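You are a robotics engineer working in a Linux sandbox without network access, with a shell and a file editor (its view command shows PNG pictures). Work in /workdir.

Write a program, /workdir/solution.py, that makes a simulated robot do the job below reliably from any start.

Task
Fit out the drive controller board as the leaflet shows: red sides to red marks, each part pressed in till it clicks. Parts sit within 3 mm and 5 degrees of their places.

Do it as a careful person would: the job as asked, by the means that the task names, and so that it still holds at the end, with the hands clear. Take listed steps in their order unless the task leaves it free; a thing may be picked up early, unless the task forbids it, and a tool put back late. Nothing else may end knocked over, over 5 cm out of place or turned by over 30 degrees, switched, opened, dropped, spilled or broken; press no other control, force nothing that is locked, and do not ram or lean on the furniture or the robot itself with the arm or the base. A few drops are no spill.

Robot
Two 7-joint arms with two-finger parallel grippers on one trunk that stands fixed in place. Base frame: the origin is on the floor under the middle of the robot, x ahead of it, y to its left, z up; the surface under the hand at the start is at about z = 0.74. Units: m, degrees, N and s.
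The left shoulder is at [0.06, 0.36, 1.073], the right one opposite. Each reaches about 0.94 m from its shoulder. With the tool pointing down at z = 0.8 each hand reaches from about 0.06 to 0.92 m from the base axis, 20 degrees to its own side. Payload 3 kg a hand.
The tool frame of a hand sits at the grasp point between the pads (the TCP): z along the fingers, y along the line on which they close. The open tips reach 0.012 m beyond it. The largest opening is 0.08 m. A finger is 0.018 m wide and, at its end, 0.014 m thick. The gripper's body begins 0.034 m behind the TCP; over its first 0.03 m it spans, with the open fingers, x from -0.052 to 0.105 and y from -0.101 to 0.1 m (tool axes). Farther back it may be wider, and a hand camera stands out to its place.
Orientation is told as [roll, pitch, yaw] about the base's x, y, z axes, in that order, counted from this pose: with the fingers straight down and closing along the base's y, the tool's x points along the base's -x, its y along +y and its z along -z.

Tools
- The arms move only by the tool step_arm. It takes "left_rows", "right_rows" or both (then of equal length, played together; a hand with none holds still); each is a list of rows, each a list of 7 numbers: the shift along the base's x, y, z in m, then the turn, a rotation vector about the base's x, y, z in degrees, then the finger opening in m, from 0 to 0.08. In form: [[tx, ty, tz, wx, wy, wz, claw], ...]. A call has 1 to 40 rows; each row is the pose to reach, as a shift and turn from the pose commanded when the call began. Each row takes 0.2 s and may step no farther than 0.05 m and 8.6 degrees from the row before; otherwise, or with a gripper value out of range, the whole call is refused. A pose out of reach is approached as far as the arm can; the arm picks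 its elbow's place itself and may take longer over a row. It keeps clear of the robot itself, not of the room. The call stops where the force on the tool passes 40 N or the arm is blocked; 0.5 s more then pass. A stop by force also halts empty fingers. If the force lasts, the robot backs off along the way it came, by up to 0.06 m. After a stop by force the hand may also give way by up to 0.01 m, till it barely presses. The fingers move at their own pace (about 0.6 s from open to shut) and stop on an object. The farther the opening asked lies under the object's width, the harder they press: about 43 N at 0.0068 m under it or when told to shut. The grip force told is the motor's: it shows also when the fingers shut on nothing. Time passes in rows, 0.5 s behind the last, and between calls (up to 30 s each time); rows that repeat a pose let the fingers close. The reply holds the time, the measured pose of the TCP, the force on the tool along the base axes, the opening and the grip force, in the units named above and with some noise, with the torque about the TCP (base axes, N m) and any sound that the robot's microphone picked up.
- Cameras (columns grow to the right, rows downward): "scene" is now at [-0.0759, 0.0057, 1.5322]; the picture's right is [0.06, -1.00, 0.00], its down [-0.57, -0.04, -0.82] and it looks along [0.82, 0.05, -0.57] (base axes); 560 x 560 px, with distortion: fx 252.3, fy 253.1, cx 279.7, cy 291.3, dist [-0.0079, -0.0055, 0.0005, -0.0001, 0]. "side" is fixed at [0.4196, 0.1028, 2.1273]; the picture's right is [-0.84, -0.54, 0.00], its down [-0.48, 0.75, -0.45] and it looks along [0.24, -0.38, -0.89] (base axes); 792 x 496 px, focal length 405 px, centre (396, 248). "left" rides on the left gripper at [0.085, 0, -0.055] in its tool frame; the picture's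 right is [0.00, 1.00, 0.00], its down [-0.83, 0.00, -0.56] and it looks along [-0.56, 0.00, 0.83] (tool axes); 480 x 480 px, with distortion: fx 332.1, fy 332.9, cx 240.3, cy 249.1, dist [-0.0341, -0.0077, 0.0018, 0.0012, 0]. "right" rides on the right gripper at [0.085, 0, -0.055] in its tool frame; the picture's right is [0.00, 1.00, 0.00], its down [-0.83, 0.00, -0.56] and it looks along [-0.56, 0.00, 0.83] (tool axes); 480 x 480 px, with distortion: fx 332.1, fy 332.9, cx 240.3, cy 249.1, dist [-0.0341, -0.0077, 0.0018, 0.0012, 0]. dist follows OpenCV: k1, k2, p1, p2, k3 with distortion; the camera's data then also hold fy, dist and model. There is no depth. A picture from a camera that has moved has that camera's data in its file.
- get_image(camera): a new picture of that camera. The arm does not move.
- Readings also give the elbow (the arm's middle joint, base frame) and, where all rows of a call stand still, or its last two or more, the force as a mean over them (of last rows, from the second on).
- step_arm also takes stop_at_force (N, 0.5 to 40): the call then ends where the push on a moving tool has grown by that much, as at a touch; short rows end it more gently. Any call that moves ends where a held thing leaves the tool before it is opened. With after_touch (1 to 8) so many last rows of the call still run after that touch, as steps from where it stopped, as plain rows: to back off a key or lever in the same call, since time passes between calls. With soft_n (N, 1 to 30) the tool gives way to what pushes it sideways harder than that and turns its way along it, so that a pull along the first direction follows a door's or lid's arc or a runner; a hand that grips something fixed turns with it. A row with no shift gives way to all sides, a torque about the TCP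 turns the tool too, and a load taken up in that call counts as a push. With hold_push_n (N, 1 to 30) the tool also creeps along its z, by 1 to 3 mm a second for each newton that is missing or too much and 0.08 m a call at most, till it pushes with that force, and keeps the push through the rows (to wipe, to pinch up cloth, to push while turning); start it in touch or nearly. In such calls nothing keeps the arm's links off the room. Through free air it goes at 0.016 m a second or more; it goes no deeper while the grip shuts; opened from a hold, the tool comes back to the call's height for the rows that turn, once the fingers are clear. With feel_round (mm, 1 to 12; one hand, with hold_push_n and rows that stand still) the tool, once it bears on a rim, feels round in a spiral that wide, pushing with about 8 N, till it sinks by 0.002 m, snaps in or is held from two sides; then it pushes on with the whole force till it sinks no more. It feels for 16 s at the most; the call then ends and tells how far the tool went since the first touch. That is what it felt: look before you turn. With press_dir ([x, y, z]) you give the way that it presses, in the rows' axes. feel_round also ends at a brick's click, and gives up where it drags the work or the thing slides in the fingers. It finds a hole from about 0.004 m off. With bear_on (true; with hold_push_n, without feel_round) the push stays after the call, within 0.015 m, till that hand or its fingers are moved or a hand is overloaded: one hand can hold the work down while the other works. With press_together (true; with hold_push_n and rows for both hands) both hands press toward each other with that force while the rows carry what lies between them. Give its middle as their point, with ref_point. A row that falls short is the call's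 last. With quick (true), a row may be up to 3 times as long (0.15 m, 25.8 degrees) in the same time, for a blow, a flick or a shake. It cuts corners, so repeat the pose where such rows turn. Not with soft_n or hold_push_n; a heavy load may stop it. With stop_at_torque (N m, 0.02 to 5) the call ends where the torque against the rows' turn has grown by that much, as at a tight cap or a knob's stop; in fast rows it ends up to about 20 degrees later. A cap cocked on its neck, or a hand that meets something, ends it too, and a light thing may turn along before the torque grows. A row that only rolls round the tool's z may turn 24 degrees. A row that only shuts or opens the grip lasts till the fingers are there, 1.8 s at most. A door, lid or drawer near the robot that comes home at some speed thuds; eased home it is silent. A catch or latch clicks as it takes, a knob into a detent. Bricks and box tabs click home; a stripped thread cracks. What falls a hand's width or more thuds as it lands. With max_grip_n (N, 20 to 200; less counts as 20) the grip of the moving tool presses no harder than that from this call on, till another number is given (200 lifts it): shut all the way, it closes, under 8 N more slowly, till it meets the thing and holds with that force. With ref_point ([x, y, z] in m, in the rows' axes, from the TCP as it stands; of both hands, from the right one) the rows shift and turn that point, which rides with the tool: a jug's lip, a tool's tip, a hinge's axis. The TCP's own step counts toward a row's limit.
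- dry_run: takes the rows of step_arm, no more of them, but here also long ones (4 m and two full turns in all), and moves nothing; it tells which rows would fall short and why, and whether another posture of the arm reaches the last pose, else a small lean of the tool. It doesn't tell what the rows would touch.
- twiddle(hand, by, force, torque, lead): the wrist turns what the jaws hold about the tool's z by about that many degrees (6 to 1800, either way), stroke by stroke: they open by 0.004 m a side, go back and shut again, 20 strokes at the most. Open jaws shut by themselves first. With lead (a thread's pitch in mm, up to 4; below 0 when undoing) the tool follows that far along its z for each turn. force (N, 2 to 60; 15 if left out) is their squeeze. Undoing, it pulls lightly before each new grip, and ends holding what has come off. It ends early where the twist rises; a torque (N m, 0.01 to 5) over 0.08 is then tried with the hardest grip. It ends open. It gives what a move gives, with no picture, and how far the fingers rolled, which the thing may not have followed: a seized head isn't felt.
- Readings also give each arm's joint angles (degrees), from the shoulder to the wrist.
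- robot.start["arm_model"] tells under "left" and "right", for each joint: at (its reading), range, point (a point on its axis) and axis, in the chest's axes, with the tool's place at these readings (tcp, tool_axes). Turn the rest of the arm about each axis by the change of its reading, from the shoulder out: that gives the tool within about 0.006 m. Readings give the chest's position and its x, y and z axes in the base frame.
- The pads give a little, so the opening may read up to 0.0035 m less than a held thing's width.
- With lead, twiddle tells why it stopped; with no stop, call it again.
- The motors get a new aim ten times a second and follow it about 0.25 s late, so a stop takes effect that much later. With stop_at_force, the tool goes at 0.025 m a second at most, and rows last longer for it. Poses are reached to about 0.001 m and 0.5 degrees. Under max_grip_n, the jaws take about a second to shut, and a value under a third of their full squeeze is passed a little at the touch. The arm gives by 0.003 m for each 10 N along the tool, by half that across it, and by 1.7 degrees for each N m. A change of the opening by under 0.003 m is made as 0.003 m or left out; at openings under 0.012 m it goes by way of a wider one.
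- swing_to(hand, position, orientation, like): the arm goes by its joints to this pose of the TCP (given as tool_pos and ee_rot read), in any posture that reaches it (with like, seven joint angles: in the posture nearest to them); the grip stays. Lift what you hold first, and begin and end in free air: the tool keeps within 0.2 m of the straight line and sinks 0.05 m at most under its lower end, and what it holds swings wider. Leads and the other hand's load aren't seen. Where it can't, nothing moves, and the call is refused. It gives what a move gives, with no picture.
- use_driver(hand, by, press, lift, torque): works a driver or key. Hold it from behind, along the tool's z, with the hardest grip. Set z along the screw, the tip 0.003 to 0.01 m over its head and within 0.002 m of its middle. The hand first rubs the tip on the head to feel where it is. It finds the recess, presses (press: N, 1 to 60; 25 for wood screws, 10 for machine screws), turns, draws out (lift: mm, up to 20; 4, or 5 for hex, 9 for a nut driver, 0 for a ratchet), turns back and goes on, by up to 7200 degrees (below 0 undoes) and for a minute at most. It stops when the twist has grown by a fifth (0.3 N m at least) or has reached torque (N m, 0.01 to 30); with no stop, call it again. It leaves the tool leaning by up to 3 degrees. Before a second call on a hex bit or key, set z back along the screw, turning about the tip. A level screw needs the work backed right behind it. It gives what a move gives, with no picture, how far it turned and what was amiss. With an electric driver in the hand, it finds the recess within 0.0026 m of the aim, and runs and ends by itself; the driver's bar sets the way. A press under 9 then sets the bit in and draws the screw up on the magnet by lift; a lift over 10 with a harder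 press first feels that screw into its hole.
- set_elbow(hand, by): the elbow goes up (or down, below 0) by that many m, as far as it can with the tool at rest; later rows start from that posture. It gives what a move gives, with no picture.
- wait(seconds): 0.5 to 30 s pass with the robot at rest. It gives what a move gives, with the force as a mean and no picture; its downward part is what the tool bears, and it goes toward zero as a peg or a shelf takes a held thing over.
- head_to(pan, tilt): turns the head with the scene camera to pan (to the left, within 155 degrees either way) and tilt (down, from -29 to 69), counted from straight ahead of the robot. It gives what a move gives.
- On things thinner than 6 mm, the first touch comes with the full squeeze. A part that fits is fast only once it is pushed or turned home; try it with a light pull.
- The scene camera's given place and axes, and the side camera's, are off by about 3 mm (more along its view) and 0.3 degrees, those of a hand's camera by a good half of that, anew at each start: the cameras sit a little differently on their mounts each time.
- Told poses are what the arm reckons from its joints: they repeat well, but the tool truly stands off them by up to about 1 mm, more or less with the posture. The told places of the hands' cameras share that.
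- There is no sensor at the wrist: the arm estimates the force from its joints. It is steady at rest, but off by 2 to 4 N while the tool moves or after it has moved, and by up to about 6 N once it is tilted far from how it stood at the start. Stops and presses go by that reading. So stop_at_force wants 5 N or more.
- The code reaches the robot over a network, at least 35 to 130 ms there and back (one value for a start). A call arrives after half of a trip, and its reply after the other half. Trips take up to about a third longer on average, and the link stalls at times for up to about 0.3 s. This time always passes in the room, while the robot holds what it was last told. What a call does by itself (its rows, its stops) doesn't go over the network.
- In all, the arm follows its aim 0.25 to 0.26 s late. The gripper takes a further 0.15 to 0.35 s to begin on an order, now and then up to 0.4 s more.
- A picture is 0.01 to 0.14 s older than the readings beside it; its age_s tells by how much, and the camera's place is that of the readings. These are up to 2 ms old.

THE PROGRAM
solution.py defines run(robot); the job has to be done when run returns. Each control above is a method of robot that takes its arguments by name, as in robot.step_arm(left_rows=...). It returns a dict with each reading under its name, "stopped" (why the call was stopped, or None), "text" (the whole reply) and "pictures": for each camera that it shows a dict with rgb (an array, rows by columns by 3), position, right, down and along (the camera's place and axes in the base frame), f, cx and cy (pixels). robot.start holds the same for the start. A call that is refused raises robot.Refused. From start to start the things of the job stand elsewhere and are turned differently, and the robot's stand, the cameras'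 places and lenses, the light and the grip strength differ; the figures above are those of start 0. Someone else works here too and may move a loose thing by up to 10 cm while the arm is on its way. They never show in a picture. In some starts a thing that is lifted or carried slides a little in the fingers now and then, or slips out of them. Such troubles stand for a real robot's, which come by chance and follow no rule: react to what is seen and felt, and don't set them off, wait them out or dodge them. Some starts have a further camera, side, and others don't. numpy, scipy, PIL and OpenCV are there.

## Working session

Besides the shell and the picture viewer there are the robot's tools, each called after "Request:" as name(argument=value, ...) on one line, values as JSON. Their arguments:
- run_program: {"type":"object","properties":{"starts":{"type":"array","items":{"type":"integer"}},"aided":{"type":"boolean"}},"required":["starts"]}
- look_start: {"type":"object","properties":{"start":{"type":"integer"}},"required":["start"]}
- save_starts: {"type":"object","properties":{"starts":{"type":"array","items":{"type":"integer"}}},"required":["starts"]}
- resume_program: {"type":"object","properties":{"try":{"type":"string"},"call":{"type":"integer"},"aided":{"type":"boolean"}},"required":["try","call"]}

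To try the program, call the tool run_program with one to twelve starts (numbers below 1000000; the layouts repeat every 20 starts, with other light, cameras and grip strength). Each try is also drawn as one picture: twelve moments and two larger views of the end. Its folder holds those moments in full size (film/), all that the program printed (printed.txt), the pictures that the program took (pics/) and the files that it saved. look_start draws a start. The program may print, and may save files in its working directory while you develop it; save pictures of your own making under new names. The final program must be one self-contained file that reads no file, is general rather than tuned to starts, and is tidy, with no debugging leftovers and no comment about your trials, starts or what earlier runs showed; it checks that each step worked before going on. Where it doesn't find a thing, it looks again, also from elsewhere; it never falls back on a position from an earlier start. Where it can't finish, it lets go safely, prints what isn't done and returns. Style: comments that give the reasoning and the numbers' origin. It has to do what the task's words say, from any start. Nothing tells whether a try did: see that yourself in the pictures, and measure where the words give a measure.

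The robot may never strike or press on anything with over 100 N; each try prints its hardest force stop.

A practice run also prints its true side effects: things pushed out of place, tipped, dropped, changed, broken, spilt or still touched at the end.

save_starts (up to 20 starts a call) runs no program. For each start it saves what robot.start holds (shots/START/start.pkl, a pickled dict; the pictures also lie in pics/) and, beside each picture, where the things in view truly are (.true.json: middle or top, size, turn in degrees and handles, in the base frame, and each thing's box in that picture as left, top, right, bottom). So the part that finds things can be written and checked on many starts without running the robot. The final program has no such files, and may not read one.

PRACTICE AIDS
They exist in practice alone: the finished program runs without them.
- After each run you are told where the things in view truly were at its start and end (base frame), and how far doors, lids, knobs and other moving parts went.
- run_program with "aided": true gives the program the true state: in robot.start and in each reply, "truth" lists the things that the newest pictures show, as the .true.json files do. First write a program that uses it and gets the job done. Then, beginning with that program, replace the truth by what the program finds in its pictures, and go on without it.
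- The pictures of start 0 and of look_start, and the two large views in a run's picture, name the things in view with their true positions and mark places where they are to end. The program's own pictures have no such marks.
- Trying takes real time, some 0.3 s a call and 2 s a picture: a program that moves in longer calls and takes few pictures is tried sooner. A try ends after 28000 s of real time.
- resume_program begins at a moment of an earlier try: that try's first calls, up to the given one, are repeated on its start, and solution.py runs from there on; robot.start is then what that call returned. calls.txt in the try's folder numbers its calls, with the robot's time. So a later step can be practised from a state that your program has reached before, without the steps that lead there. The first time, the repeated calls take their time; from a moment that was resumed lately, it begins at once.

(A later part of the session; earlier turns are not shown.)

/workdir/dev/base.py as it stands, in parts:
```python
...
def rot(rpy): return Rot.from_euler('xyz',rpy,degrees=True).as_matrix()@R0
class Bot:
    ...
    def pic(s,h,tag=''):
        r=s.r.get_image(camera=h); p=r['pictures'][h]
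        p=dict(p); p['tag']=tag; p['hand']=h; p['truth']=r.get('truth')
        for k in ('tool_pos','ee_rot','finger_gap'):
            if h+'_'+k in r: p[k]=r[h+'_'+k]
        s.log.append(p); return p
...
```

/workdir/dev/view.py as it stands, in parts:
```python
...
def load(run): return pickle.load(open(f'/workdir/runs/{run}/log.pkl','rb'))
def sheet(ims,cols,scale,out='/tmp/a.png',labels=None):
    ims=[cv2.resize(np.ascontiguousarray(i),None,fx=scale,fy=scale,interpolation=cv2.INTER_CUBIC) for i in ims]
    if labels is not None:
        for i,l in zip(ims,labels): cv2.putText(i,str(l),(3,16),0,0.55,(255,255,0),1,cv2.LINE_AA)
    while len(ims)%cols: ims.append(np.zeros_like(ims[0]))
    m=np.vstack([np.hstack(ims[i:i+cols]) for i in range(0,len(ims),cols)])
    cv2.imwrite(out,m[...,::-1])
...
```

View /tmp/a.png

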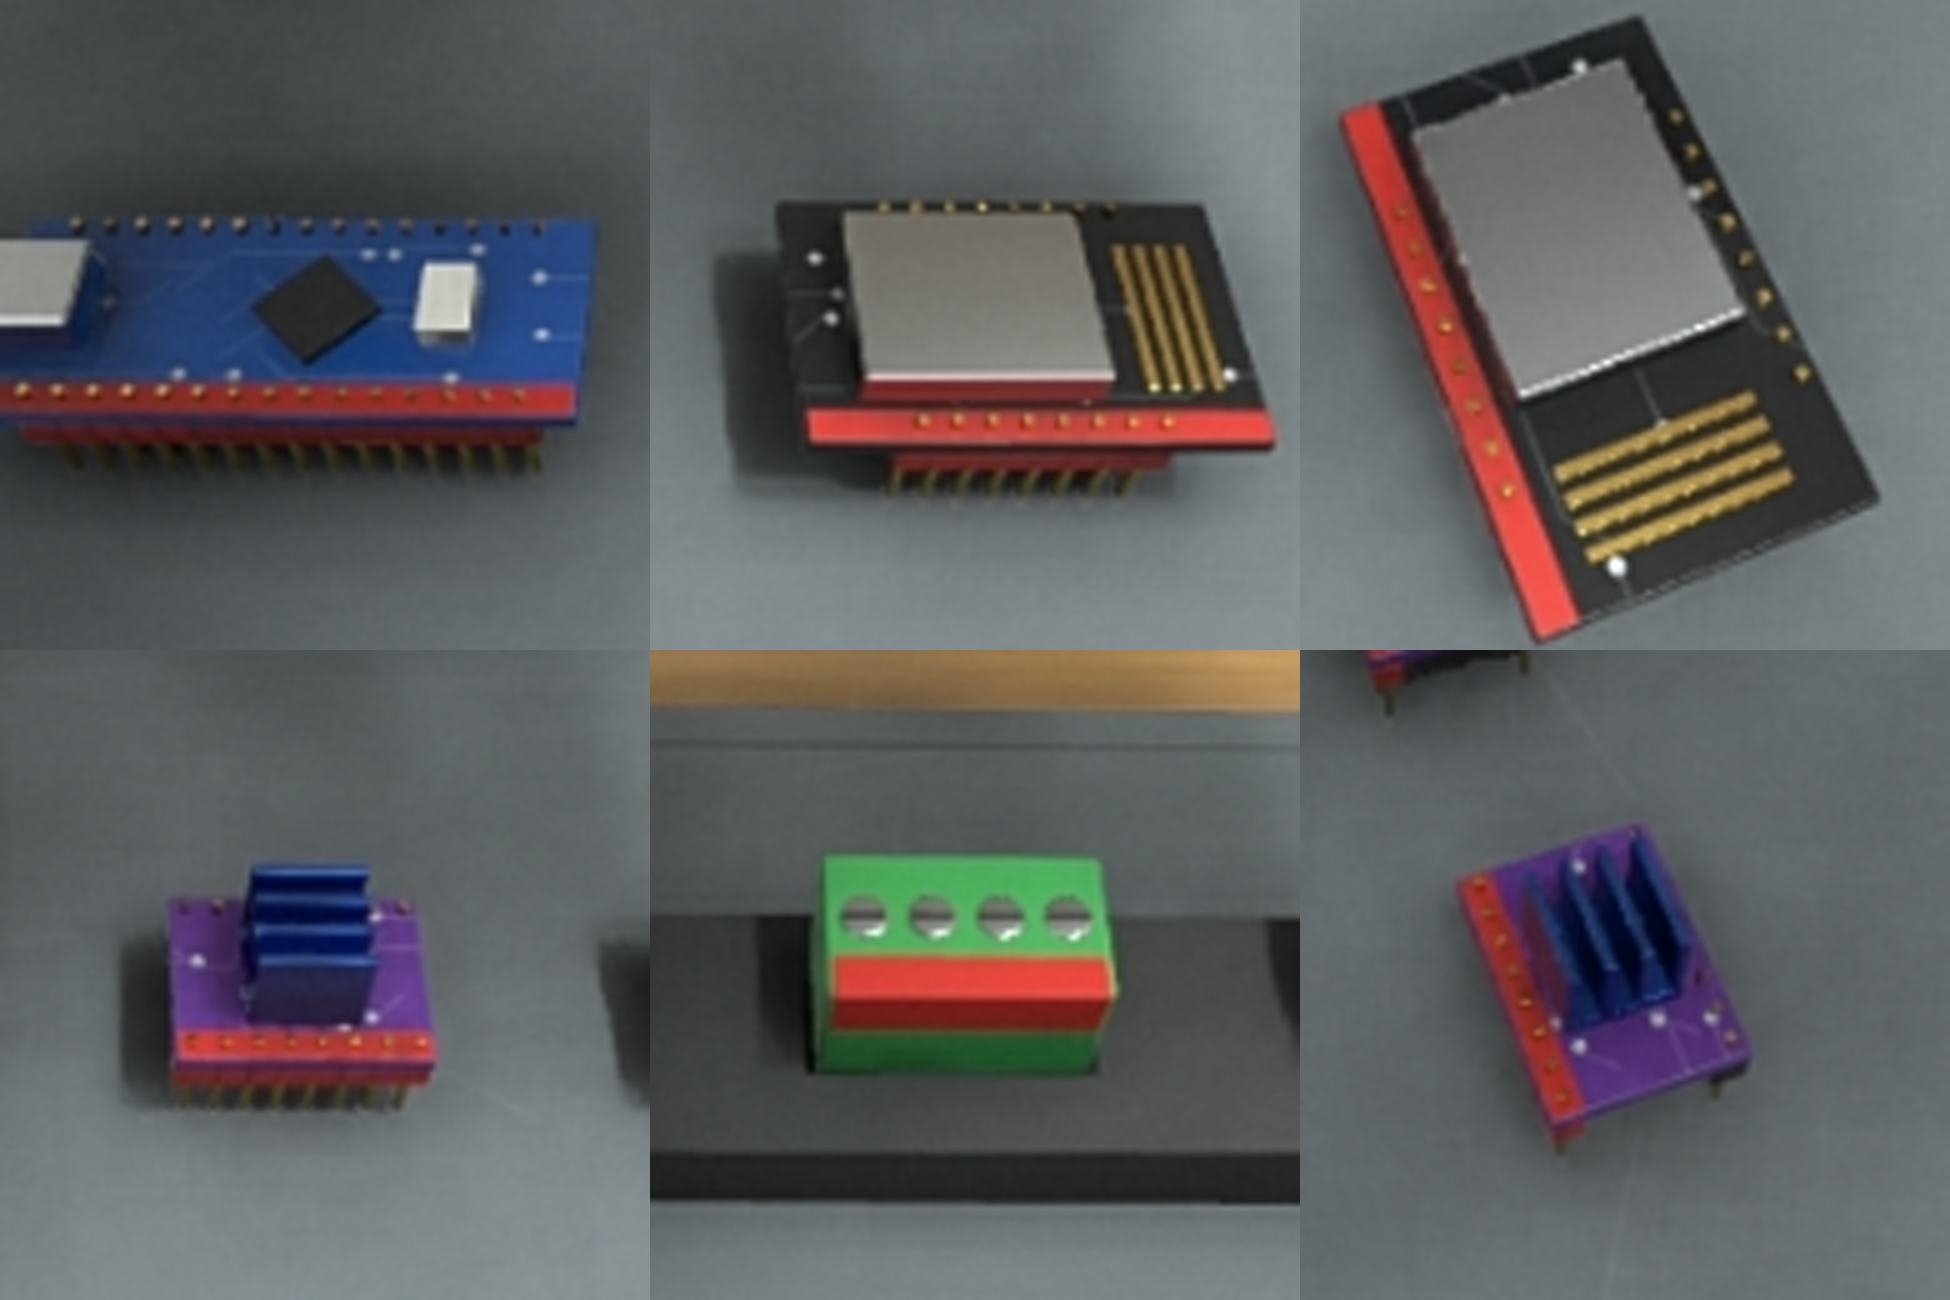

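```bash
cd /workdir; python3 -c "
import sys; sys.path.insert(0,'dev')
from view import *
from base import rot,Rot
np.set_printoptions(suppress=True,linewidth=200)
L=load('004_start16')
a=np.arctan2(0.5616,0.8274)
C=np.array([[0,1,0],[-np.cos(a),0,-np.sin(a)],[-np.sin(a),0,np.cos(a)]])
for i,p in enumerate(L):
    R=rot(p['ee_rot']); d=(p['position']-np.array(p['tool_pos']))*1e3-R@[85,0,-55]
    Rc=np.array([p['right'],p['down'],p['along']]).T
    w=Rot.from_matrix(Rc@(R@C.T).T).as_rotvec(degrees=True)
    if i%2==0 or 13<=i<=22: print(i,p['hand'],np.round(p['ee_rot']),'base',d.round(2),'tool',(R.T@d).round(2),w.round(2))
"
```

```text
0 right [ 0. 26.  0.] base [-1.91  0.29 -0.13] tool [1.67 0.28 0.94] [-0.  0.  0.]
2 right [ 0. 30.  0.] base [-1.89  0.35 -0.03] tool [1.62 0.36 0.97] [ 0.07  0.03 -0.05]
4 right [-0. 30.  0.] base [-1.89  0.11 -0.33] tool [1.47 0.11 1.23] [ 0.04 -0.   -0.04]
6 right [-0. 30.  0.] base [-1.73  0.31 -0.05] tool [1.47 0.31 0.91] [ 0.03  0.07 -0.03]
8 right [ 0. -0.  0.] base [-1.71  0.19 -0.2 ] tool [1.71 0.2  0.2 ] [0.02 0.08 0.01]
10 right [-0.  0. -0.] base [-1.69  0.41 -0.2 ] tool [1.69 0.4  0.2 ] [ 0.08 -0.   -0.02]
12 right [0. 0. 0.] base [-1.6  0.3 -0.1] tool [1.6 0.3 0.1] [-0.    0.01  0.04]
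13 right [-0. -0. 45.] base [-1.86  0.1   0.25] tool [ 1.24  1.39 -0.25] [ 0.05  0.02 -0.06]
14 right [ 0.  0. 90.] base [-1.45  0.01 -0.2 ] tool [-0.01  1.45  0.2 ] [ 0.09  0.13 -0.04]
15 right [-0. -0. 90.] base [-1.85  0.19 -0.1 ] tool [-0.2   1.85  0.1 ] [ 0.12  0.05 -0.03]
16 right [ 0. -0. 90.] base [-1.89 -0.01 -0.2 ] tool [0.02 1.89 0.21] [ 0.11  0.05 -0.05]
17 right [ 0.  0. 90.] base [-1.6   0.01 -0.29] tool [-0.02  1.6   0.29] [0.13 0.08 0.02]
18 right [  0.  -0. -45.] base [-1.77  0.26 -0.2 ] tool [ 1.43 -1.07  0.2 ] [ 0.02  0.01 -0.  ]
19 right [ -0.  -0. -90.] base [-1.7   0.4  -0.15] tool [ 0.41 -1.7   0.15] [-0.02  0.11  0.01]
20 right [  0.   0. -90.] base [-1.6  0.2 -0.8] tool [ 0.21 -1.6   0.8 ] [-0.01  0.05 -0.06]
21 right [  0.   0. -90.] base [-1.59  0.3  -0.2 ] tool [ 0.29 -1.6   0.2 ] [-0.02  0.04  0.02]
22 right [  0.  -0. -90.] base [-1.61  0.31 -0.15] tool [ 0.31 -1.61  0.15] [ 0.    0.13 -0.04]
24 right [ 0. 30.  0.] base [-1.9   0.42  0.11] tool [1.7  0.43 0.86] [ 0.06 -0.01  0.01]
26 right [ 0.  0. 70.] base [-1.65 -0.02  0.  ] tool [0.59 1.54 0.  ] [0.14 0.09 0.  ]
28 right [ -3.  24. -16.] base [-1.54  0.62  0.17] tool [1.58 0.22 0.5 ] [ 0.    0.09 -0.04]
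30 right [-0.  0. 70.] base [-1.72  0.09  0.  ] tool [ 0.52  1.64 -0.  ] [0.08 0.05 0.  ]
32 right [ -5.  14. -37.] base [-1.68  0.49 -0.02] tool [ 1.58 -0.59  0.48] [-0.05  0.05 -0.02]
34 right [-0.  0. 70.] base [-2.08  0.22  0.05] tool [ 0.51  2.03 -0.06] [ 0.06  0.06 -0.05]
36 right [ -4.   8. -52.] base [-1.86  0.81  0.04] tool [ 1.77 -0.97  0.25] [-0.04  0.08  0.02]
38 right [-0.  0. 70.] base [-1.75  0.14 -0.24] tool [0.47 1.69 0.24] [ 0.13  0.09 -0.01]
40 left [-0. 30. -0.] base [-0.27  1.23 -0.57] tool [-0.04  1.23  0.63] [0.06 0.08 0.  ]
42 left [-0.  0. 70.] base [-0.32  1.35 -0.35] tool [-1.16  0.77  0.34] [ 0.08  0.13 -0.05]
44 left [-1. 28. -4.] base [-0.19  1.49 -0.5 ] tool [0.03 1.48 0.55] [0.03 0.04 0.03]
46 left [-0.  0. 70.] base [-0.4   1.39 -0.6 ] tool [-1.17  0.85  0.6 ] [0.06 0.05 0.  ]
48 left [ -4.  19. -27.] base [-0.08  1.48 -0.51] tool [0.53 1.34 0.62] [-0.02  0.11 -0.05]
50 left [ 0. -0. 70.] base [-0.07  1.11 -0.41] tool [-1.02  0.45  0.41] [0.05 0.04 0.01]
52 left [ -4.  10. -47.] base [-0.2   1.33 -0.68] tool [0.97 0.82 0.8 ] [-0.    0.01 -0.05]
54 left [ 0. -0. 70.] base [-0.21  1.54 -0.7 ] tool [-1.37  0.73  0.71] [0.11 0.1  0.01]
56 left [ -0.   0. -90.] base [-0.19  1.4  -0.4 ] tool [ 1.4  -0.18  0.4 ] [ 0.03  0.08 -0.02]
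58 left [ 0.  0. -0.] base [-0.2   1.54 -0.6 ] tool [0.2  1.54 0.61] [ 0.01  0.01 -0.05]
60 left [-0. -0. 90.] base [-0.26  1.3  -0.25] tool [-1.29  0.26  0.25] [ 0.07  0.07 -0.01]
```

```bash
cd /workdir; cat > dev/vis0.py <<'EOF'
import numpy as np, cv2
from scipy.spatial.transform import Rotation
MOUNT=np.array([85.,0,-55])
_t=np.arctan2(0.5616,0.8274)
CAM_AXES=np.array([[0,1,0],[-np.cos(_t),0,-np.sin(_t)],[-np.sin(_t),0,np.cos(_t)]]).T
DOWN=np.diag([-1.,1,-1])
OPP=np.array([[.2,.2,.2],[.707,-.707,0],[.408,.408,-.816]],np.float32)
def frame(rotvec=(0,0,0),shift=(0,0,0)):
    T=np.eye(4); T[:3,:3]=Rotation.from_rotvec(rotvec,degrees=True).as_matrix(); T[:3,3]=shift; return T
def upright(x,y,z,yaw): return frame((0,0,yaw),(x,y,z))
def apply(T,P): return P@T[:3,:3].T+T[:3,3]
inv=np.linalg.inv
class View:
    def __init__(s,pic,tool,gap,mount=np.eye(4)):
        s.rgb=pic['rgb']; s.img=pic['rgb'].astype(np.float32)@OPP.T
        s.K=np.array([[pic['f'],0,pic['cx']],[0,pic.get('fy',pic['f']),pic['cy']],[0,0,1.]]); s.dist=np.array(pic.get('dist',[0.]*5),float)
        s.tool=tool; s.gap=gap; s.set(mount)
    def set(s,mount):
        N=np.eye(4); N[:3,:3]=CAM_AXES; N[:3,3]=MOUNT
        s.cam=s.tool@N@mount
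    def pix(s,q):
        x=q[...,0]/q[...,2]; y=q[...,1]/q[...,2]; k1,k2,p1,p2,k3=s.dist
        r2=np.minimum(x*x+y*y,2.); f=1+r2*(k1+r2*(k2+r2*k3))
        return np.stack([s.K[0,2]+s.K[0,0]*(x*f+2*p1*x*y+p2*(r2+2*x*x)),s.K[1,2]+s.K[1,1]*(y*f+p1*(r2+2*y*y)+2*p2*x*y)],-1)
    def project(s,P,T=np.eye(4)): return s.pix(apply(inv(s.cam)@T,P))
    def sample(s,px,img=None):
        img=s.img if img is None else img
        sh=px.shape[:-1]; q=px.reshape(sh[0],-1,2).astype(np.float32)
        return cv2.remap(img,q[...,0],q[...,1],cv2.INTER_CUBIC,borderMode=cv2.BORDER_REPLICATE).reshape(*sh,-1)
COL=dict(red=(200,40,35),black=(35,35,35),pcb=(30,90,45),green=(60,165,70),orange=(220,110,30),steel=(165,165,160),blue=(35,75,170),navy=(25,45,115),yellow=(210,180,35),purple=(100,45,135),teal=(25,135,140),white=(205,205,200),grey=(125,125,125),gold=(170,135,55),mat=(95,100,105),dark=(60,60,60))
class Model:
    def __init__(s,solids,spacing=1.):
        s.lo=np.array([b[1][::2] for b in solids],float); s.hi=np.array([b[1][1::2] for b in solids],float)
        s.col=np.array([COL[b[0]] for b in solids],np.float32)@OPP.T
        s.round=np.array(['o' in b[2:] for b in solids]); s.mute=np.array(['mute' in b[2:] for b in solids])
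        rel,tan,idx=[],[],[]
        for i,size in enumerate(s.hi-s.lo):
            if s.mute[i]: continue
            levels=(1,) if size[2]<.3 else (0,1)
            if s.round[i]:
                a=np.linspace(0,2*np.pi,max(8,int(np.pi*size[0]/spacing)),endpoint=False)
                for z in levels:
                    rel.append(np.c_[.5+.5*np.cos(a),.5+.5*np.sin(a),z+0*a]); tan.append(np.c_[-np.sin(a),np.cos(a),0*a]); idx+= [i]*len(a)
                continue
            for ax in range(3):
                if size[ax]<1.5: continue
                n=max(1,int((size[ax]-1)/(spacing if size[ax]<100 else 3*spacing))); u=.5+(np.arange(n)-(n-1)/2)/n*(size[ax]-1)/size[ax]
                b,c=[k for k in range(3) if k!=ax]
                for vb in (0,1):
                    for vc in (levels if c==2 else (0,1)):
                        r=np.empty((n,3)); r[:,ax]=u; r[:,b]=vb; r[:,c]=vc
                        rel.append(r); tan.append(np.tile(np.eye(3)[ax],(n,1))); idx+=[i]*n
        s.rel=np.vstack(rel) if rel else np.zeros((0,3)); s.tan=np.vstack(tan) if rel else np.zeros((0,3)); s.idx=np.array(idx,int)
    def outline(s,eye):
        rel,tan,idx=[s.rel],[s.tan],[s.idx]
        for i in np.flatnonzero(s.round&~s.mute):
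            size=s.hi[i]-s.lo[i]; d=eye[:2]-(s.lo[i]+s.hi[i])[:2]/2; n=int(size[2]-1)
            if n<1 or np.hypot(*d)<size[0]: continue
            for sg in (-1,1):
                a=np.arctan2(d[1],d[0])+sg*np.arccos(size[0]/2/np.hypot(*d))
                rel.append(np.c_[np.full(n,.5+.5*np.cos(a)),np.full(n,.5+.5*np.sin(a)),(np.arange(n)+1)/(n+1)]); tan.append(np.tile([0,0,1.],(n,1))); idx.append([i]*n)
        return np.vstack(rel),np.vstack(tan),np.concatenate(idx).astype(int)
    def cast(s,eye,d):
        d=np.where(np.abs(d)<1e-9,1e-9,d).astype(np.float32)
        a=(s.lo-eye).astype(np.float32)[None]/d[:,None]; b=(s.hi-eye).astype(np.float32)[None]/d[:,None]
        near=np.minimum(a,b); far=np.maximum(a,b)
        for i in np.flatnonzero(s.round):
            o=eye[:2]-(s.lo[i]+s.hi[i])[:2]/2; r=(s.hi[i,0]-s.lo[i,0])/2
            A=(d[:,:2]**2).sum(1); B=d[:,:2]@o; D=B*B-A*(o@o-r*r); q=np.sqrt(np.maximum(D,0))
            near[:,i,:2]=np.where(D>0,(-B-q)/A,np.inf)[:,None]; far[:,i,:2]=((-B+q)/A)[:,None]
        t=near.max(2); t=np.where((t<=far.min(2))&(t>0),t,np.inf)
        k=t.argmin(1); n=np.arange(len(d))
        return t[n,k],k,near[n,k].argmax(1)
def fingers(gap):
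    out=[]
    for sg in (-1,1):
        for (w,y0,y1,z0,z1) in ((10,-.6,15,-11,12.8),(12,4,22,-60,-5)):
            ys=sorted((sg*(gap/2+y0),sg*(gap/2+y1))); out.append(('black',(-w,w,*ys,z0,z1),'mute'))
    return Model(out)
def contours(view,model,pose,others=(),ground='mat'):
    eye=apply(inv(pose),view.cam[:3,3]); rel,tan,idx=model.outline(eye)
    P=model.lo[idx]+rel*(model.hi-model.lo)[idx]
    px=view.project(P,pose); q=apply(inv(view.cam)@pose,P)
    h,w=view.rgb.shape[:2]
    side=np.cross(P-eye,tan); L=np.linalg.norm(side,axis=1); rng=np.linalg.norm(P-eye,axis=1)
    k=(px.min(1)>6)&(px[:,0]<w-7)&(px[:,1]<h-7)&(q[:,2]>20)&(L>.25*rng)
    P,px,rel,idx,side,tan,rng=P[k],px[k],rel[k],idx[k],side[k]/L[k,None],tan[k],rng[k]
    if not len(P): return None
    d=np.vstack([P+.25*side-eye,P-.25*side-eye]); d/=np.linalg.norm(d,axis=1)[:,None]
    t,sid,ax=model.cast(eye,d); own=np.isfinite(t)
    col=np.where(own[:,None],model.col[sid]*np.array([.55,.6,1],np.float32)[ax,None],np.float32(COL[ground])@OPP.T)
    hidden=np.zeros(len(d),bool)
    for m,T in list(others)+[(fingers(view.gap),view.tool)]:
        X=inv(T)@pose; t2,s2,a2=m.cast(apply(X,eye),d@X[:3,:3].T); f=t2<t
        col[f]=m.col[s2[f]]*np.array([.55,.6,1],np.float32)[a2[f],None]; t=np.where(f,t2,t); own&=~f
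    hidden|=f
    n=len(P); tt=np.minimum(t[:n],t[n:])
    diff=col[:n]-col[n:]; con=np.linalg.norm(diff,axis=1)
    k=(tt>rng-1.2)&(tt<rng+1.2)&(con>8)&~hidden[:n]&~hidden[n:]&(((sid[:n]==idx)&own[:n])|((sid[n:]==idx)&own[n:]))
    if not k.any(): return None
    P,px,side,tan=P[k],px[k],side[k],tan[k]
    e=view.project(P+.1*tan,pose)-px; e/=np.linalg.norm(e,axis=1)[:,None]
    nrm=np.c_[-e[:,1],e[:,0]]; nrm*=np.sign(((view.project(P+.1*side,pose)-px)*nrm).sum(1))[:,None]
    return dict(P=P,px=px,n=nrm,dir=diff[k]/con[k,None],con=con[k],rel=rel[k],idx=idx[k])
def measure(view,c,reach):
    t=np.arange(-reach-1.5,reach+1.51,.5); n=c['n']; e=np.c_[n[:,1],-n[:,0]]
    prof=sum(view.sample(c['px'][:,None]+t[None,:,None]*n[:,None]+a*e[:,None]) for a in (-1,0,1))/3
    prof=(prof*c['dir'][:,None]).sum(2)
    g=(prof[:,3:-1]-prof[:,1:-3])+.5*(prof[:,4:]-prof[:,:-4]); g/=2; t=t[2:-2]
    peak=(g[:,1:-1]>=g[:,:-2])&(g[:,1:-1]>g[:,2:])
    sc=np.where(peak,np.minimum(g[:,1:-1],.6*c['con'][:,None])*np.exp(-.5*(t[1:-1]/reach)**2*1.5),0)
    k=sc.argmax(1)+1; i=np.arange(len(k)); a,b,cc=g[i,k-1],g[i,k],g[i,k+1]
    off=t[k]+.25*(a-cc)/np.minimum(a-2*b+cc,-1e-6)
    w=np.where(sc.max(1)>0,np.clip((b-2)/14,0,1),0)
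    return np.where(w>0,off,0),w
def overlay(view,items,scale=3,box=None):
    im=cv2.resize(view.rgb,None,fx=scale,fy=scale,interpolation=cv2.INTER_CUBIC)
    for px,col in items:
        for u in (px+.5)*scale-.5: cv2.circle(im,(int(round(u[0])),int(round(u[1]))),0 if scale<4 else 1,col,-1)
    if box is not None:
        u,n=box; im=cv2.getRectSubPix(im,(int(2*n*scale),)*2,(float(u[0]*scale),float(u[1]*scale)))
    return np.ascontiguousarray(np.rot90(im,2))
def views_of(L):
    out=[]; 
    off={}
    for h in ('left','right'):
        d=[(p['position']-np.array(p['tool_pos']))*1e3-Rotation.from_euler('xyz',p['ee_rot'],degrees=True).as_matrix()@DOWN@MOUNT for p in L if p['hand']==h and 'tool_pos' in p]
        if d: off[h]=np.median(d,0)
    for p in L:
        U,_,Vt=np.linalg.svd(np.array([p['right'],p['down'],p['along']]).T); T=np.eye(4); T[:3,:3]=U@Vt@CAM_AXES.T
        T[:3,3]=np.array(p['position'])*1e3-off[p['hand']]-T[:3,:3]@MOUNT
        v=View(p,T,p.get('finger_gap',.08)*1e3); v.hand=p['hand']; out.append(v)
    return out
EOF
cat > dev/calboard.py <<'EOF'
import sys; sys.path.insert(0,'/workdir/dev')
from vis0 import *
from view import load,sheet
import scipy.sparse as sp, scipy.sparse.linalg as spl, json
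np.set_printoptions(suppress=True,linewidth=200,precision=2)
def bx(x,y,w,d,z0,z1): return (x-w/2,x+w/2,y-d/2,y+d/2,z0,z1)
D=dict(pw=240,pd=156,hh=7,hd=4.2,hex=2.8,wy=62,wh=9,ww=25.6,wd=11.2,wr=1.5,wrh=8.5,wi=22.4,wid=8,pkx=85,pkw=20.6,pki=17.4,
 m0=-93,m1=-52,m2=-11,m3=30,d0=-93,d1=-52,d2=-11,d3=30,dy=23.5,dr=12.7,prx=-81,pry=-16,prr=15.24,rax=-15,ray=-16,rar=20,dix=-75,diy=-54,dir=24,gyx=-11,gyy=-54,gyr=16,
 f0=62,f1=84.5,f2=107,fy=25,fw=7.5,fd=23,fh=10,fbw=10,fbd=25.5,fbh=1,fsw=3.2,fsd=17.4,r0=44,r1=91,ry=-15.5,rw=29,rd=20.5,rh=9,rsx=7.2,rsw=3.4,rsa=15.5,rsb=9.4,kx=50,ky=-53.5,kw=13,kh=6,ks=6,kt=20.5,kc=8,kch=9)
def board(D):
    g=type('g',(),D); S=[('pcb',bx(0,0,g.pw,g.pd,-1.6,0))]
    for x,w,wi,c in [(D[f'm{i}'],g.ww,g.wi,'green') for i in range(4)]+[(g.pkx,g.pkw,g.pki,'orange')]:
        S+=[(c,bx(x,g.wy,w,g.wd,0,g.wh)),('red',(x-w/2,x+w/2,g.wy-g.wd/2-g.wr,g.wy-g.wd/2,0,g.wrh)),('black',bx(x,g.wy,wi,g.wid,g.wh,g.wh+.02),'mute')]
    for x,y,r,n in [(D[f'd{i}'],g.dy,g.dr,8) for i in range(4)]+[(g.prx,g.pry,g.prr,15),(g.rax,g.ray,g.rar,8),(g.dix,g.diy,g.dir,6),(g.gyx,g.gyy,g.gyr,8)]:
        S+=[('red',bx(x,y-r/2,n*2.54+g.hex,g.hd,0,g.hh)),('black',bx(x,y+r/2,n*2.54+g.hex,g.hd,0,g.hh))]
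    for i,c in enumerate(('red','blue','yellow')):
        x=D[f'f{i}']; S+=[('dark',bx(x,g.fy,g.fw,g.fd,g.fbh,g.fh)),(c,bx(x,g.fy,g.fbw,g.fbd,0,g.fbh)),('black',bx(x,g.fy,g.fsw,g.fsd,g.fh,g.fh+.02))]
    for x in (g.r0,g.r1):
        S+=[('red',bx(x-g.rw/4,g.ry,g.rw/2,g.rd,0,g.rh)),('dark',bx(x+g.rw/4,g.ry,g.rw/2,g.rd,0,g.rh)),('black',bx(x-g.rsx,g.ry,g.rsw,g.rsa,g.rh,g.rh+.02)),('black',bx(x+g.rsx,g.ry,g.rsw,g.rsb,g.rh,g.rh+.02))]
    S+=[('steel',bx(g.kx,g.ky,g.kw,g.kw,g.kh-.02,g.kh)),('pcb',bx(g.kx,g.ky,g.kw,g.kw,0,g.kh-.02),'mute'),('steel',bx(g.kx,g.ky,g.ks,g.ks,g.kh,g.kt),'o')]
    return S
def bundle(obs,models,D,poses,views,mounts,reach,free=None,sv=(.3,.03),dsig=2.,psig=None,others=None):
    """obs: list of (view index, object index); models[obj]=(fn,); joint fit"""
    keys=[k for k in D if free is None or k in free]; hands=list(mounts); vi=sorted({v for v,_ in obs})
    M=[Model(fn(D)) for fn in models]
    dB=[]
    for fn,m in zip(models,M):
        J=[]
        for k in keys:
            S=fn({**D,k:D[k]+1}); J.append(np.array([b[1] for b in S],float))
        J=np.array(J).reshape(len(keys),len(m.lo),6); dB.append((J[:,:,::2]-m.lo,J[:,:,1::2]-m.hi))
    nk=len(keys); oP=nk; oH=oP+6*len(poses); oV=oH+6*len(hands); N=oV+6*len(views)
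    H=np.zeros((N,N)); g=np.zeros(N); st=[]
    for v,o in obs:
        V=views[v]; c=contours(V,M[o],poses[o],others(o) if others else ())
        if c is None: continue
        off,w=measure(V,c,reach); w=w/(1+(off/(.3*reach))**2)**2; st.append(off[w>.2])
        X=inv(V.cam)@poses[o]; q=apply(X,c['P'])
        G=np.stack([((V.pix(q+.01*e)-c['px'])*c['n']).sum(1)/.01 for e in np.eye(3)],1)
        Go=G@X[:3,:3]; lo,hi=dB[o]; dP=lo[:,c['idx']]*(1-c['rel'])+hi[:,c['idx']]*c['rel']
        r=np.pi/180; Jc=-np.c_[np.cross(q,G)*r,G]
        Xt=inv(V.tool)@V.cam; qt=apply(Xt,q); Gt=G@Xt[:3,:3].T
        J=np.c_[(dP*Go).sum(2).T,np.cross(c['P'],Go)*r,Go,Jc,-np.cross(qt,Gt)*r,-Gt]
        ix=np.r_[np.arange(nk),oP+6*o+np.arange(6),oH+6*hands.index(V.hand)+np.arange(6),oV+6*v+np.arange(6)]
        H[np.ix_(ix,ix)]+=J.T@(J*w[:,None]); g[ix]+=J.T@(w*off)
    pr=np.r_[np.full(nk,dsig),np.concatenate([psig[i] if psig else [.1,.1,2,5,5,5] for i in range(len(poses))]),np.tile([.3,.3,.3,2,2,2],len(hands)),np.tile([sv[1]]*3+[sv[0]]*3,len(views))]
    cur=np.zeros(N)
    for i,V in enumerate(views): cur[oV+6*i:oV+6*i+6]=V.dev
    for i,h in enumerate(hands): cur[oH+6*i:oH+6*i+6]=np.r_[Rotation.from_matrix(mounts[h][:3,:3]).as_rotvec(degrees=True),mounts[h][:3,3]]
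    x=np.linalg.solve(H+np.diag(1/pr**2),g-cur/pr**2)
    for i,k in enumerate(keys): D[k]+=x[i]
    for i in range(len(poses)): poses[i]=poses[i]@frame(x[oP+6*i:oP+6*i+3],x[oP+6*i+3:oP+6*i+6])
    for i,h in enumerate(hands): mounts[h]=mounts[h]@frame(x[oH+6*i:oH+6*i+3],x[oH+6*i+3:oH+6*i+6])
    for i,V in enumerate(views):
        V.dev=V.dev+x[oV+6*i:oV+6*i+6]; V.tool=V.tool0@frame(V.dev[:3],V.dev[3:]); V.set(mounts[V.hand])
    st=np.concatenate(st); return len(st),np.std(st).round(3)
def vec(T): return np.r_[Rotation.from_matrix(T[:3,:3]).as_rotvec(degrees=True),T[:3,3]]
if __name__=='__main__':
    V=views_of(load('004_start16'))
    for v in V: v.tool0=v.tool.copy(); v.dev=np.zeros(6)
    ids=list(range(24))+list(range(56,62)); ids.remove(5); ids.remove(6)
    poses=[upright(692,-55,767,-90)]; mounts={'left':np.eye(4),'right':np.eye(4)}
    obs=[(i,0) for i in ids]
    for reach,free in [(8,[]),(8,[]),(6,[]),(6,None),(5,None),(4,None),(3,None),(3,None),(2,None),(2,None),(2,None)]:
        print(reach,bundle(obs,[board],D,poses,V,mounts,reach,free),vec(poses[0]),vec(mounts['right']),vec(mounts['left']))
    print({k:round(float(v),2) for k,v in D.items()})
    for i in ids: print(i,V[i].dev)
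    import pickle; pickle.dump((D,poses,mounts,[v.dev for v in V]),open('/workdir/dev/board16.pkl','wb'))
    m=Model(board(D))
    sheet([overlay(V[i],[(contours(V[i],m,poses[0])['px'],(255,255,0))],3)[300:] for i in (12,15)],1,1)
EOF
time python3 dev/calboard.py
```

```text
8 (38929, np.float64(1.293)) [  0.06   0.07 -90.14 691.66 -55.61 767.07] [ 0.04 -0.1   0.1   0.38 -0.3   0.95] [-0.34 -0.04  0.01 -0.07 -1.7  -2.33]
8 (53852, np.float64(1.019)) [  0.01   0.16 -90.1  691.4  -55.83 766.98] [-0.05 -0.07  0.06  0.44 -0.86  1.73] [-0.41 -0.04 -0.11 -0.25 -2.17 -3.06]
6 (55555, np.float64(0.777)) [ -0.05   0.2  -90.   691.26 -55.97 766.86] [-0.13 -0.07 -0.03  0.48 -1.23  2.19] [-0.41 -0.01 -0.23 -0.44 -2.34 -3.24]
6 (57496, np.float64(0.751)) [  0.05  -0.   -89.97 691.52 -55.45 767.72] [-0.11 -0.05 -0.04  0.61 -0.65  4.51] [-0.22 -0.05 -0.26 -0.34 -1.19 -0.82]
5 (63637, np.float64(0.433)) [  0.07  -0.04 -90.01 691.53 -55.32 767.89] [-0.1  -0.04 -0.01  0.61 -0.51  5.13] [-0.16 -0.08 -0.23 -0.29 -0.87 -0.2 ]
4 (64296, np.float64(0.334)) [  0.07  -0.04 -90.01 691.52 -55.29 767.96] [-0.1  -0.03 -0.    0.61 -0.47  5.27] [-0.14 -0.08 -0.23 -0.3  -0.77 -0.04]
3 (62683, np.float64(0.285)) [  0.07  -0.03 -90.01 691.53 -55.29 767.99] [-0.1  -0.03 -0.    0.6  -0.47  5.3 ] [-0.14 -0.08 -0.23 -0.31 -0.74 -0.01]
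3 (62549, np.float64(0.28)) [  0.07  -0.03 -90.02 691.52 -55.29 767.99] [-0.1  -0.03  0.    0.6  -0.46  5.31] [-0.14 -0.08 -0.23 -0.31 -0.74  0.01]
2 (59380, np.float64(0.243)) [  0.08  -0.03 -90.01 691.52 -55.29 768.  ] [-0.1  -0.03  0.    0.6  -0.47  5.3 ] [-0.14 -0.08 -0.23 -0.31 -0.75 -0.  ]
2 (59738, np.float64(0.242)) [  0.08  -0.03 -90.01 691.52 -55.29 768.  ] [-0.1  -0.03  0.    0.6  -0.47  5.3 ] [-0.14 -0.08 -0.23 -0.31 -0.74  0.  ]
2 (59734, np.float64(0.242)) [  0.09  -0.03 -90.01 691.52 -55.29 768.01] [-0.1  -0.03 -0.    0.6  -0.47  5.3 ] [-0.14 -0.08 -0.23 -0.31 -0.74 -0.  ]
{'pw': 235.6, 'pd': 151.42, 'hh': 8.23, 'hd': 4.15, 'hex': 1.93, 'wy': 60.35, 'wh': 8.53, 'ww': 25.02, 'wd': 10.81, 'wr': 1.85, 'wrh': 7.77, 'wi': 22.4, 'wid': 8.0, 'pkx': 84.08, 'pkw': 20.07, 'pki': 17.4, 'm0': -90.07, 'm1': -50.05, 'm2': -10.0, 'm3': 30.03, 'd0': -90.04, 'd1': -50.04, 'd2': -9.98, 'd3': 30.0, 'dy': 22.2, 'dr': 12.54, 'prx': -78.08, 'pry': -15.78, 'prr': 15.22, 'rax': -13.97, 'ray': -15.8, 'rar': 19.19, 'dix': -72.11, 'diy': -52.85, 'dir': 23.26, 'gyx': -9.97, 'gyy': -52.86, 'gyr': 15.22, 'f0': 62.06, 'f1': 84.07, 'f2': 106.08, 'fy': 24.24, 'fw': 7.02, 'fd': 21.92, 'fh': 8.7, 'fbw': 10.21, 'fbd': 25.25, 'fbh': 1.24, 'fsw': 3.33, 'fsd': 16.83, 'r0': 44.06, 'r1': 90.07, 'ry': -15.77, 'rw': 28.21, 'rd': 20.15, 'rh': 10.86, 'rsx': 7.04, 'rsw': 2.64, 'rsa': 13.15, 'rsb': 8.78, 'kx': 50.06, 'ky': -52.85, 'kw': 12.57, 'kh': 5.53, 'ks': 4.23, 'kt': 20.02, 'kc': 8.0, 'kch': 9.0}
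0 [-0.01  0.    0.   -0.08 -0.04 -0.02]
1 [-0.    0.01  0.01 -0.04 -0.08  0.01]
2 [ 0.02  0.   -0.01  0.   -0.1   0.14]
3 [ 0.   -0.01 -0.   -0.07 -0.07  0.12]
4 [0.   0.01 0.01 0.35 0.05 0.04]
7 [-0.01 -0.02  0.   -0.14  0.04 -0.35]
8 [ 0.   -0.01 -0.02 -0.02  0.    0.01]
9 [ 0.   -0.01  0.01  0.06 -0.02 -0.03]
10 [-0.01  0.   -0.    0.19  0.1  -0.26]
11 [-0.02 -0.    0.02  0.18 -0.18  0.1 ]
12 [-0.01 -0.01  0.01  0.11 -0.08  0.26]
13 [-0.   -0.   -0.02 -0.06  0.17  0.14]
14 [-0.01 -0.   -0.   -0.03  0.27 -0.03]
15 [ 0.    0.    0.01 -0.08 -0.05  0.08]
16 [-0.    0.02 -0.01 -0.02  0.24  0.22]
17 [-0.01  0.01  0.   -0.12  0.11  0.29]
18 [-0.01 -0.01 -0.   -0.21 -0.01 -0.13]
19 [ 0.01  0.   -0.01 -0.09  0.    0.02]
20 [ 0.    0.01 -0.    0.07 -0.07 -0.37]
21 [ 0.02 -0.    0.    0.03 -0.21 -0.  ]
22 [ 0.02  0.    0.   -0.06 -0.05  0.03]
23 [-0.   -0.   -0.   -0.04 -0.03 -0.13]
56 [-0.01 -0.01  0.    0.24  0.42  0.08]
57 [-0.01 -0.01  0.01 -0.2   0.26 -0.1 ]
58 [-0.01  0.   -0.    0.    0.08 -0.28]
59 [ 0.01  0.   -0.02 -0.09 -0.05  0.01]
60 [ 0.01  0.01 -0.    0.01 -0.49  0.27]
61 [ 0.    0.01  0.01  0.05 -0.23  0.03]
real	0m29.181s
user	0m50.809s
sys	0m1.712s
```

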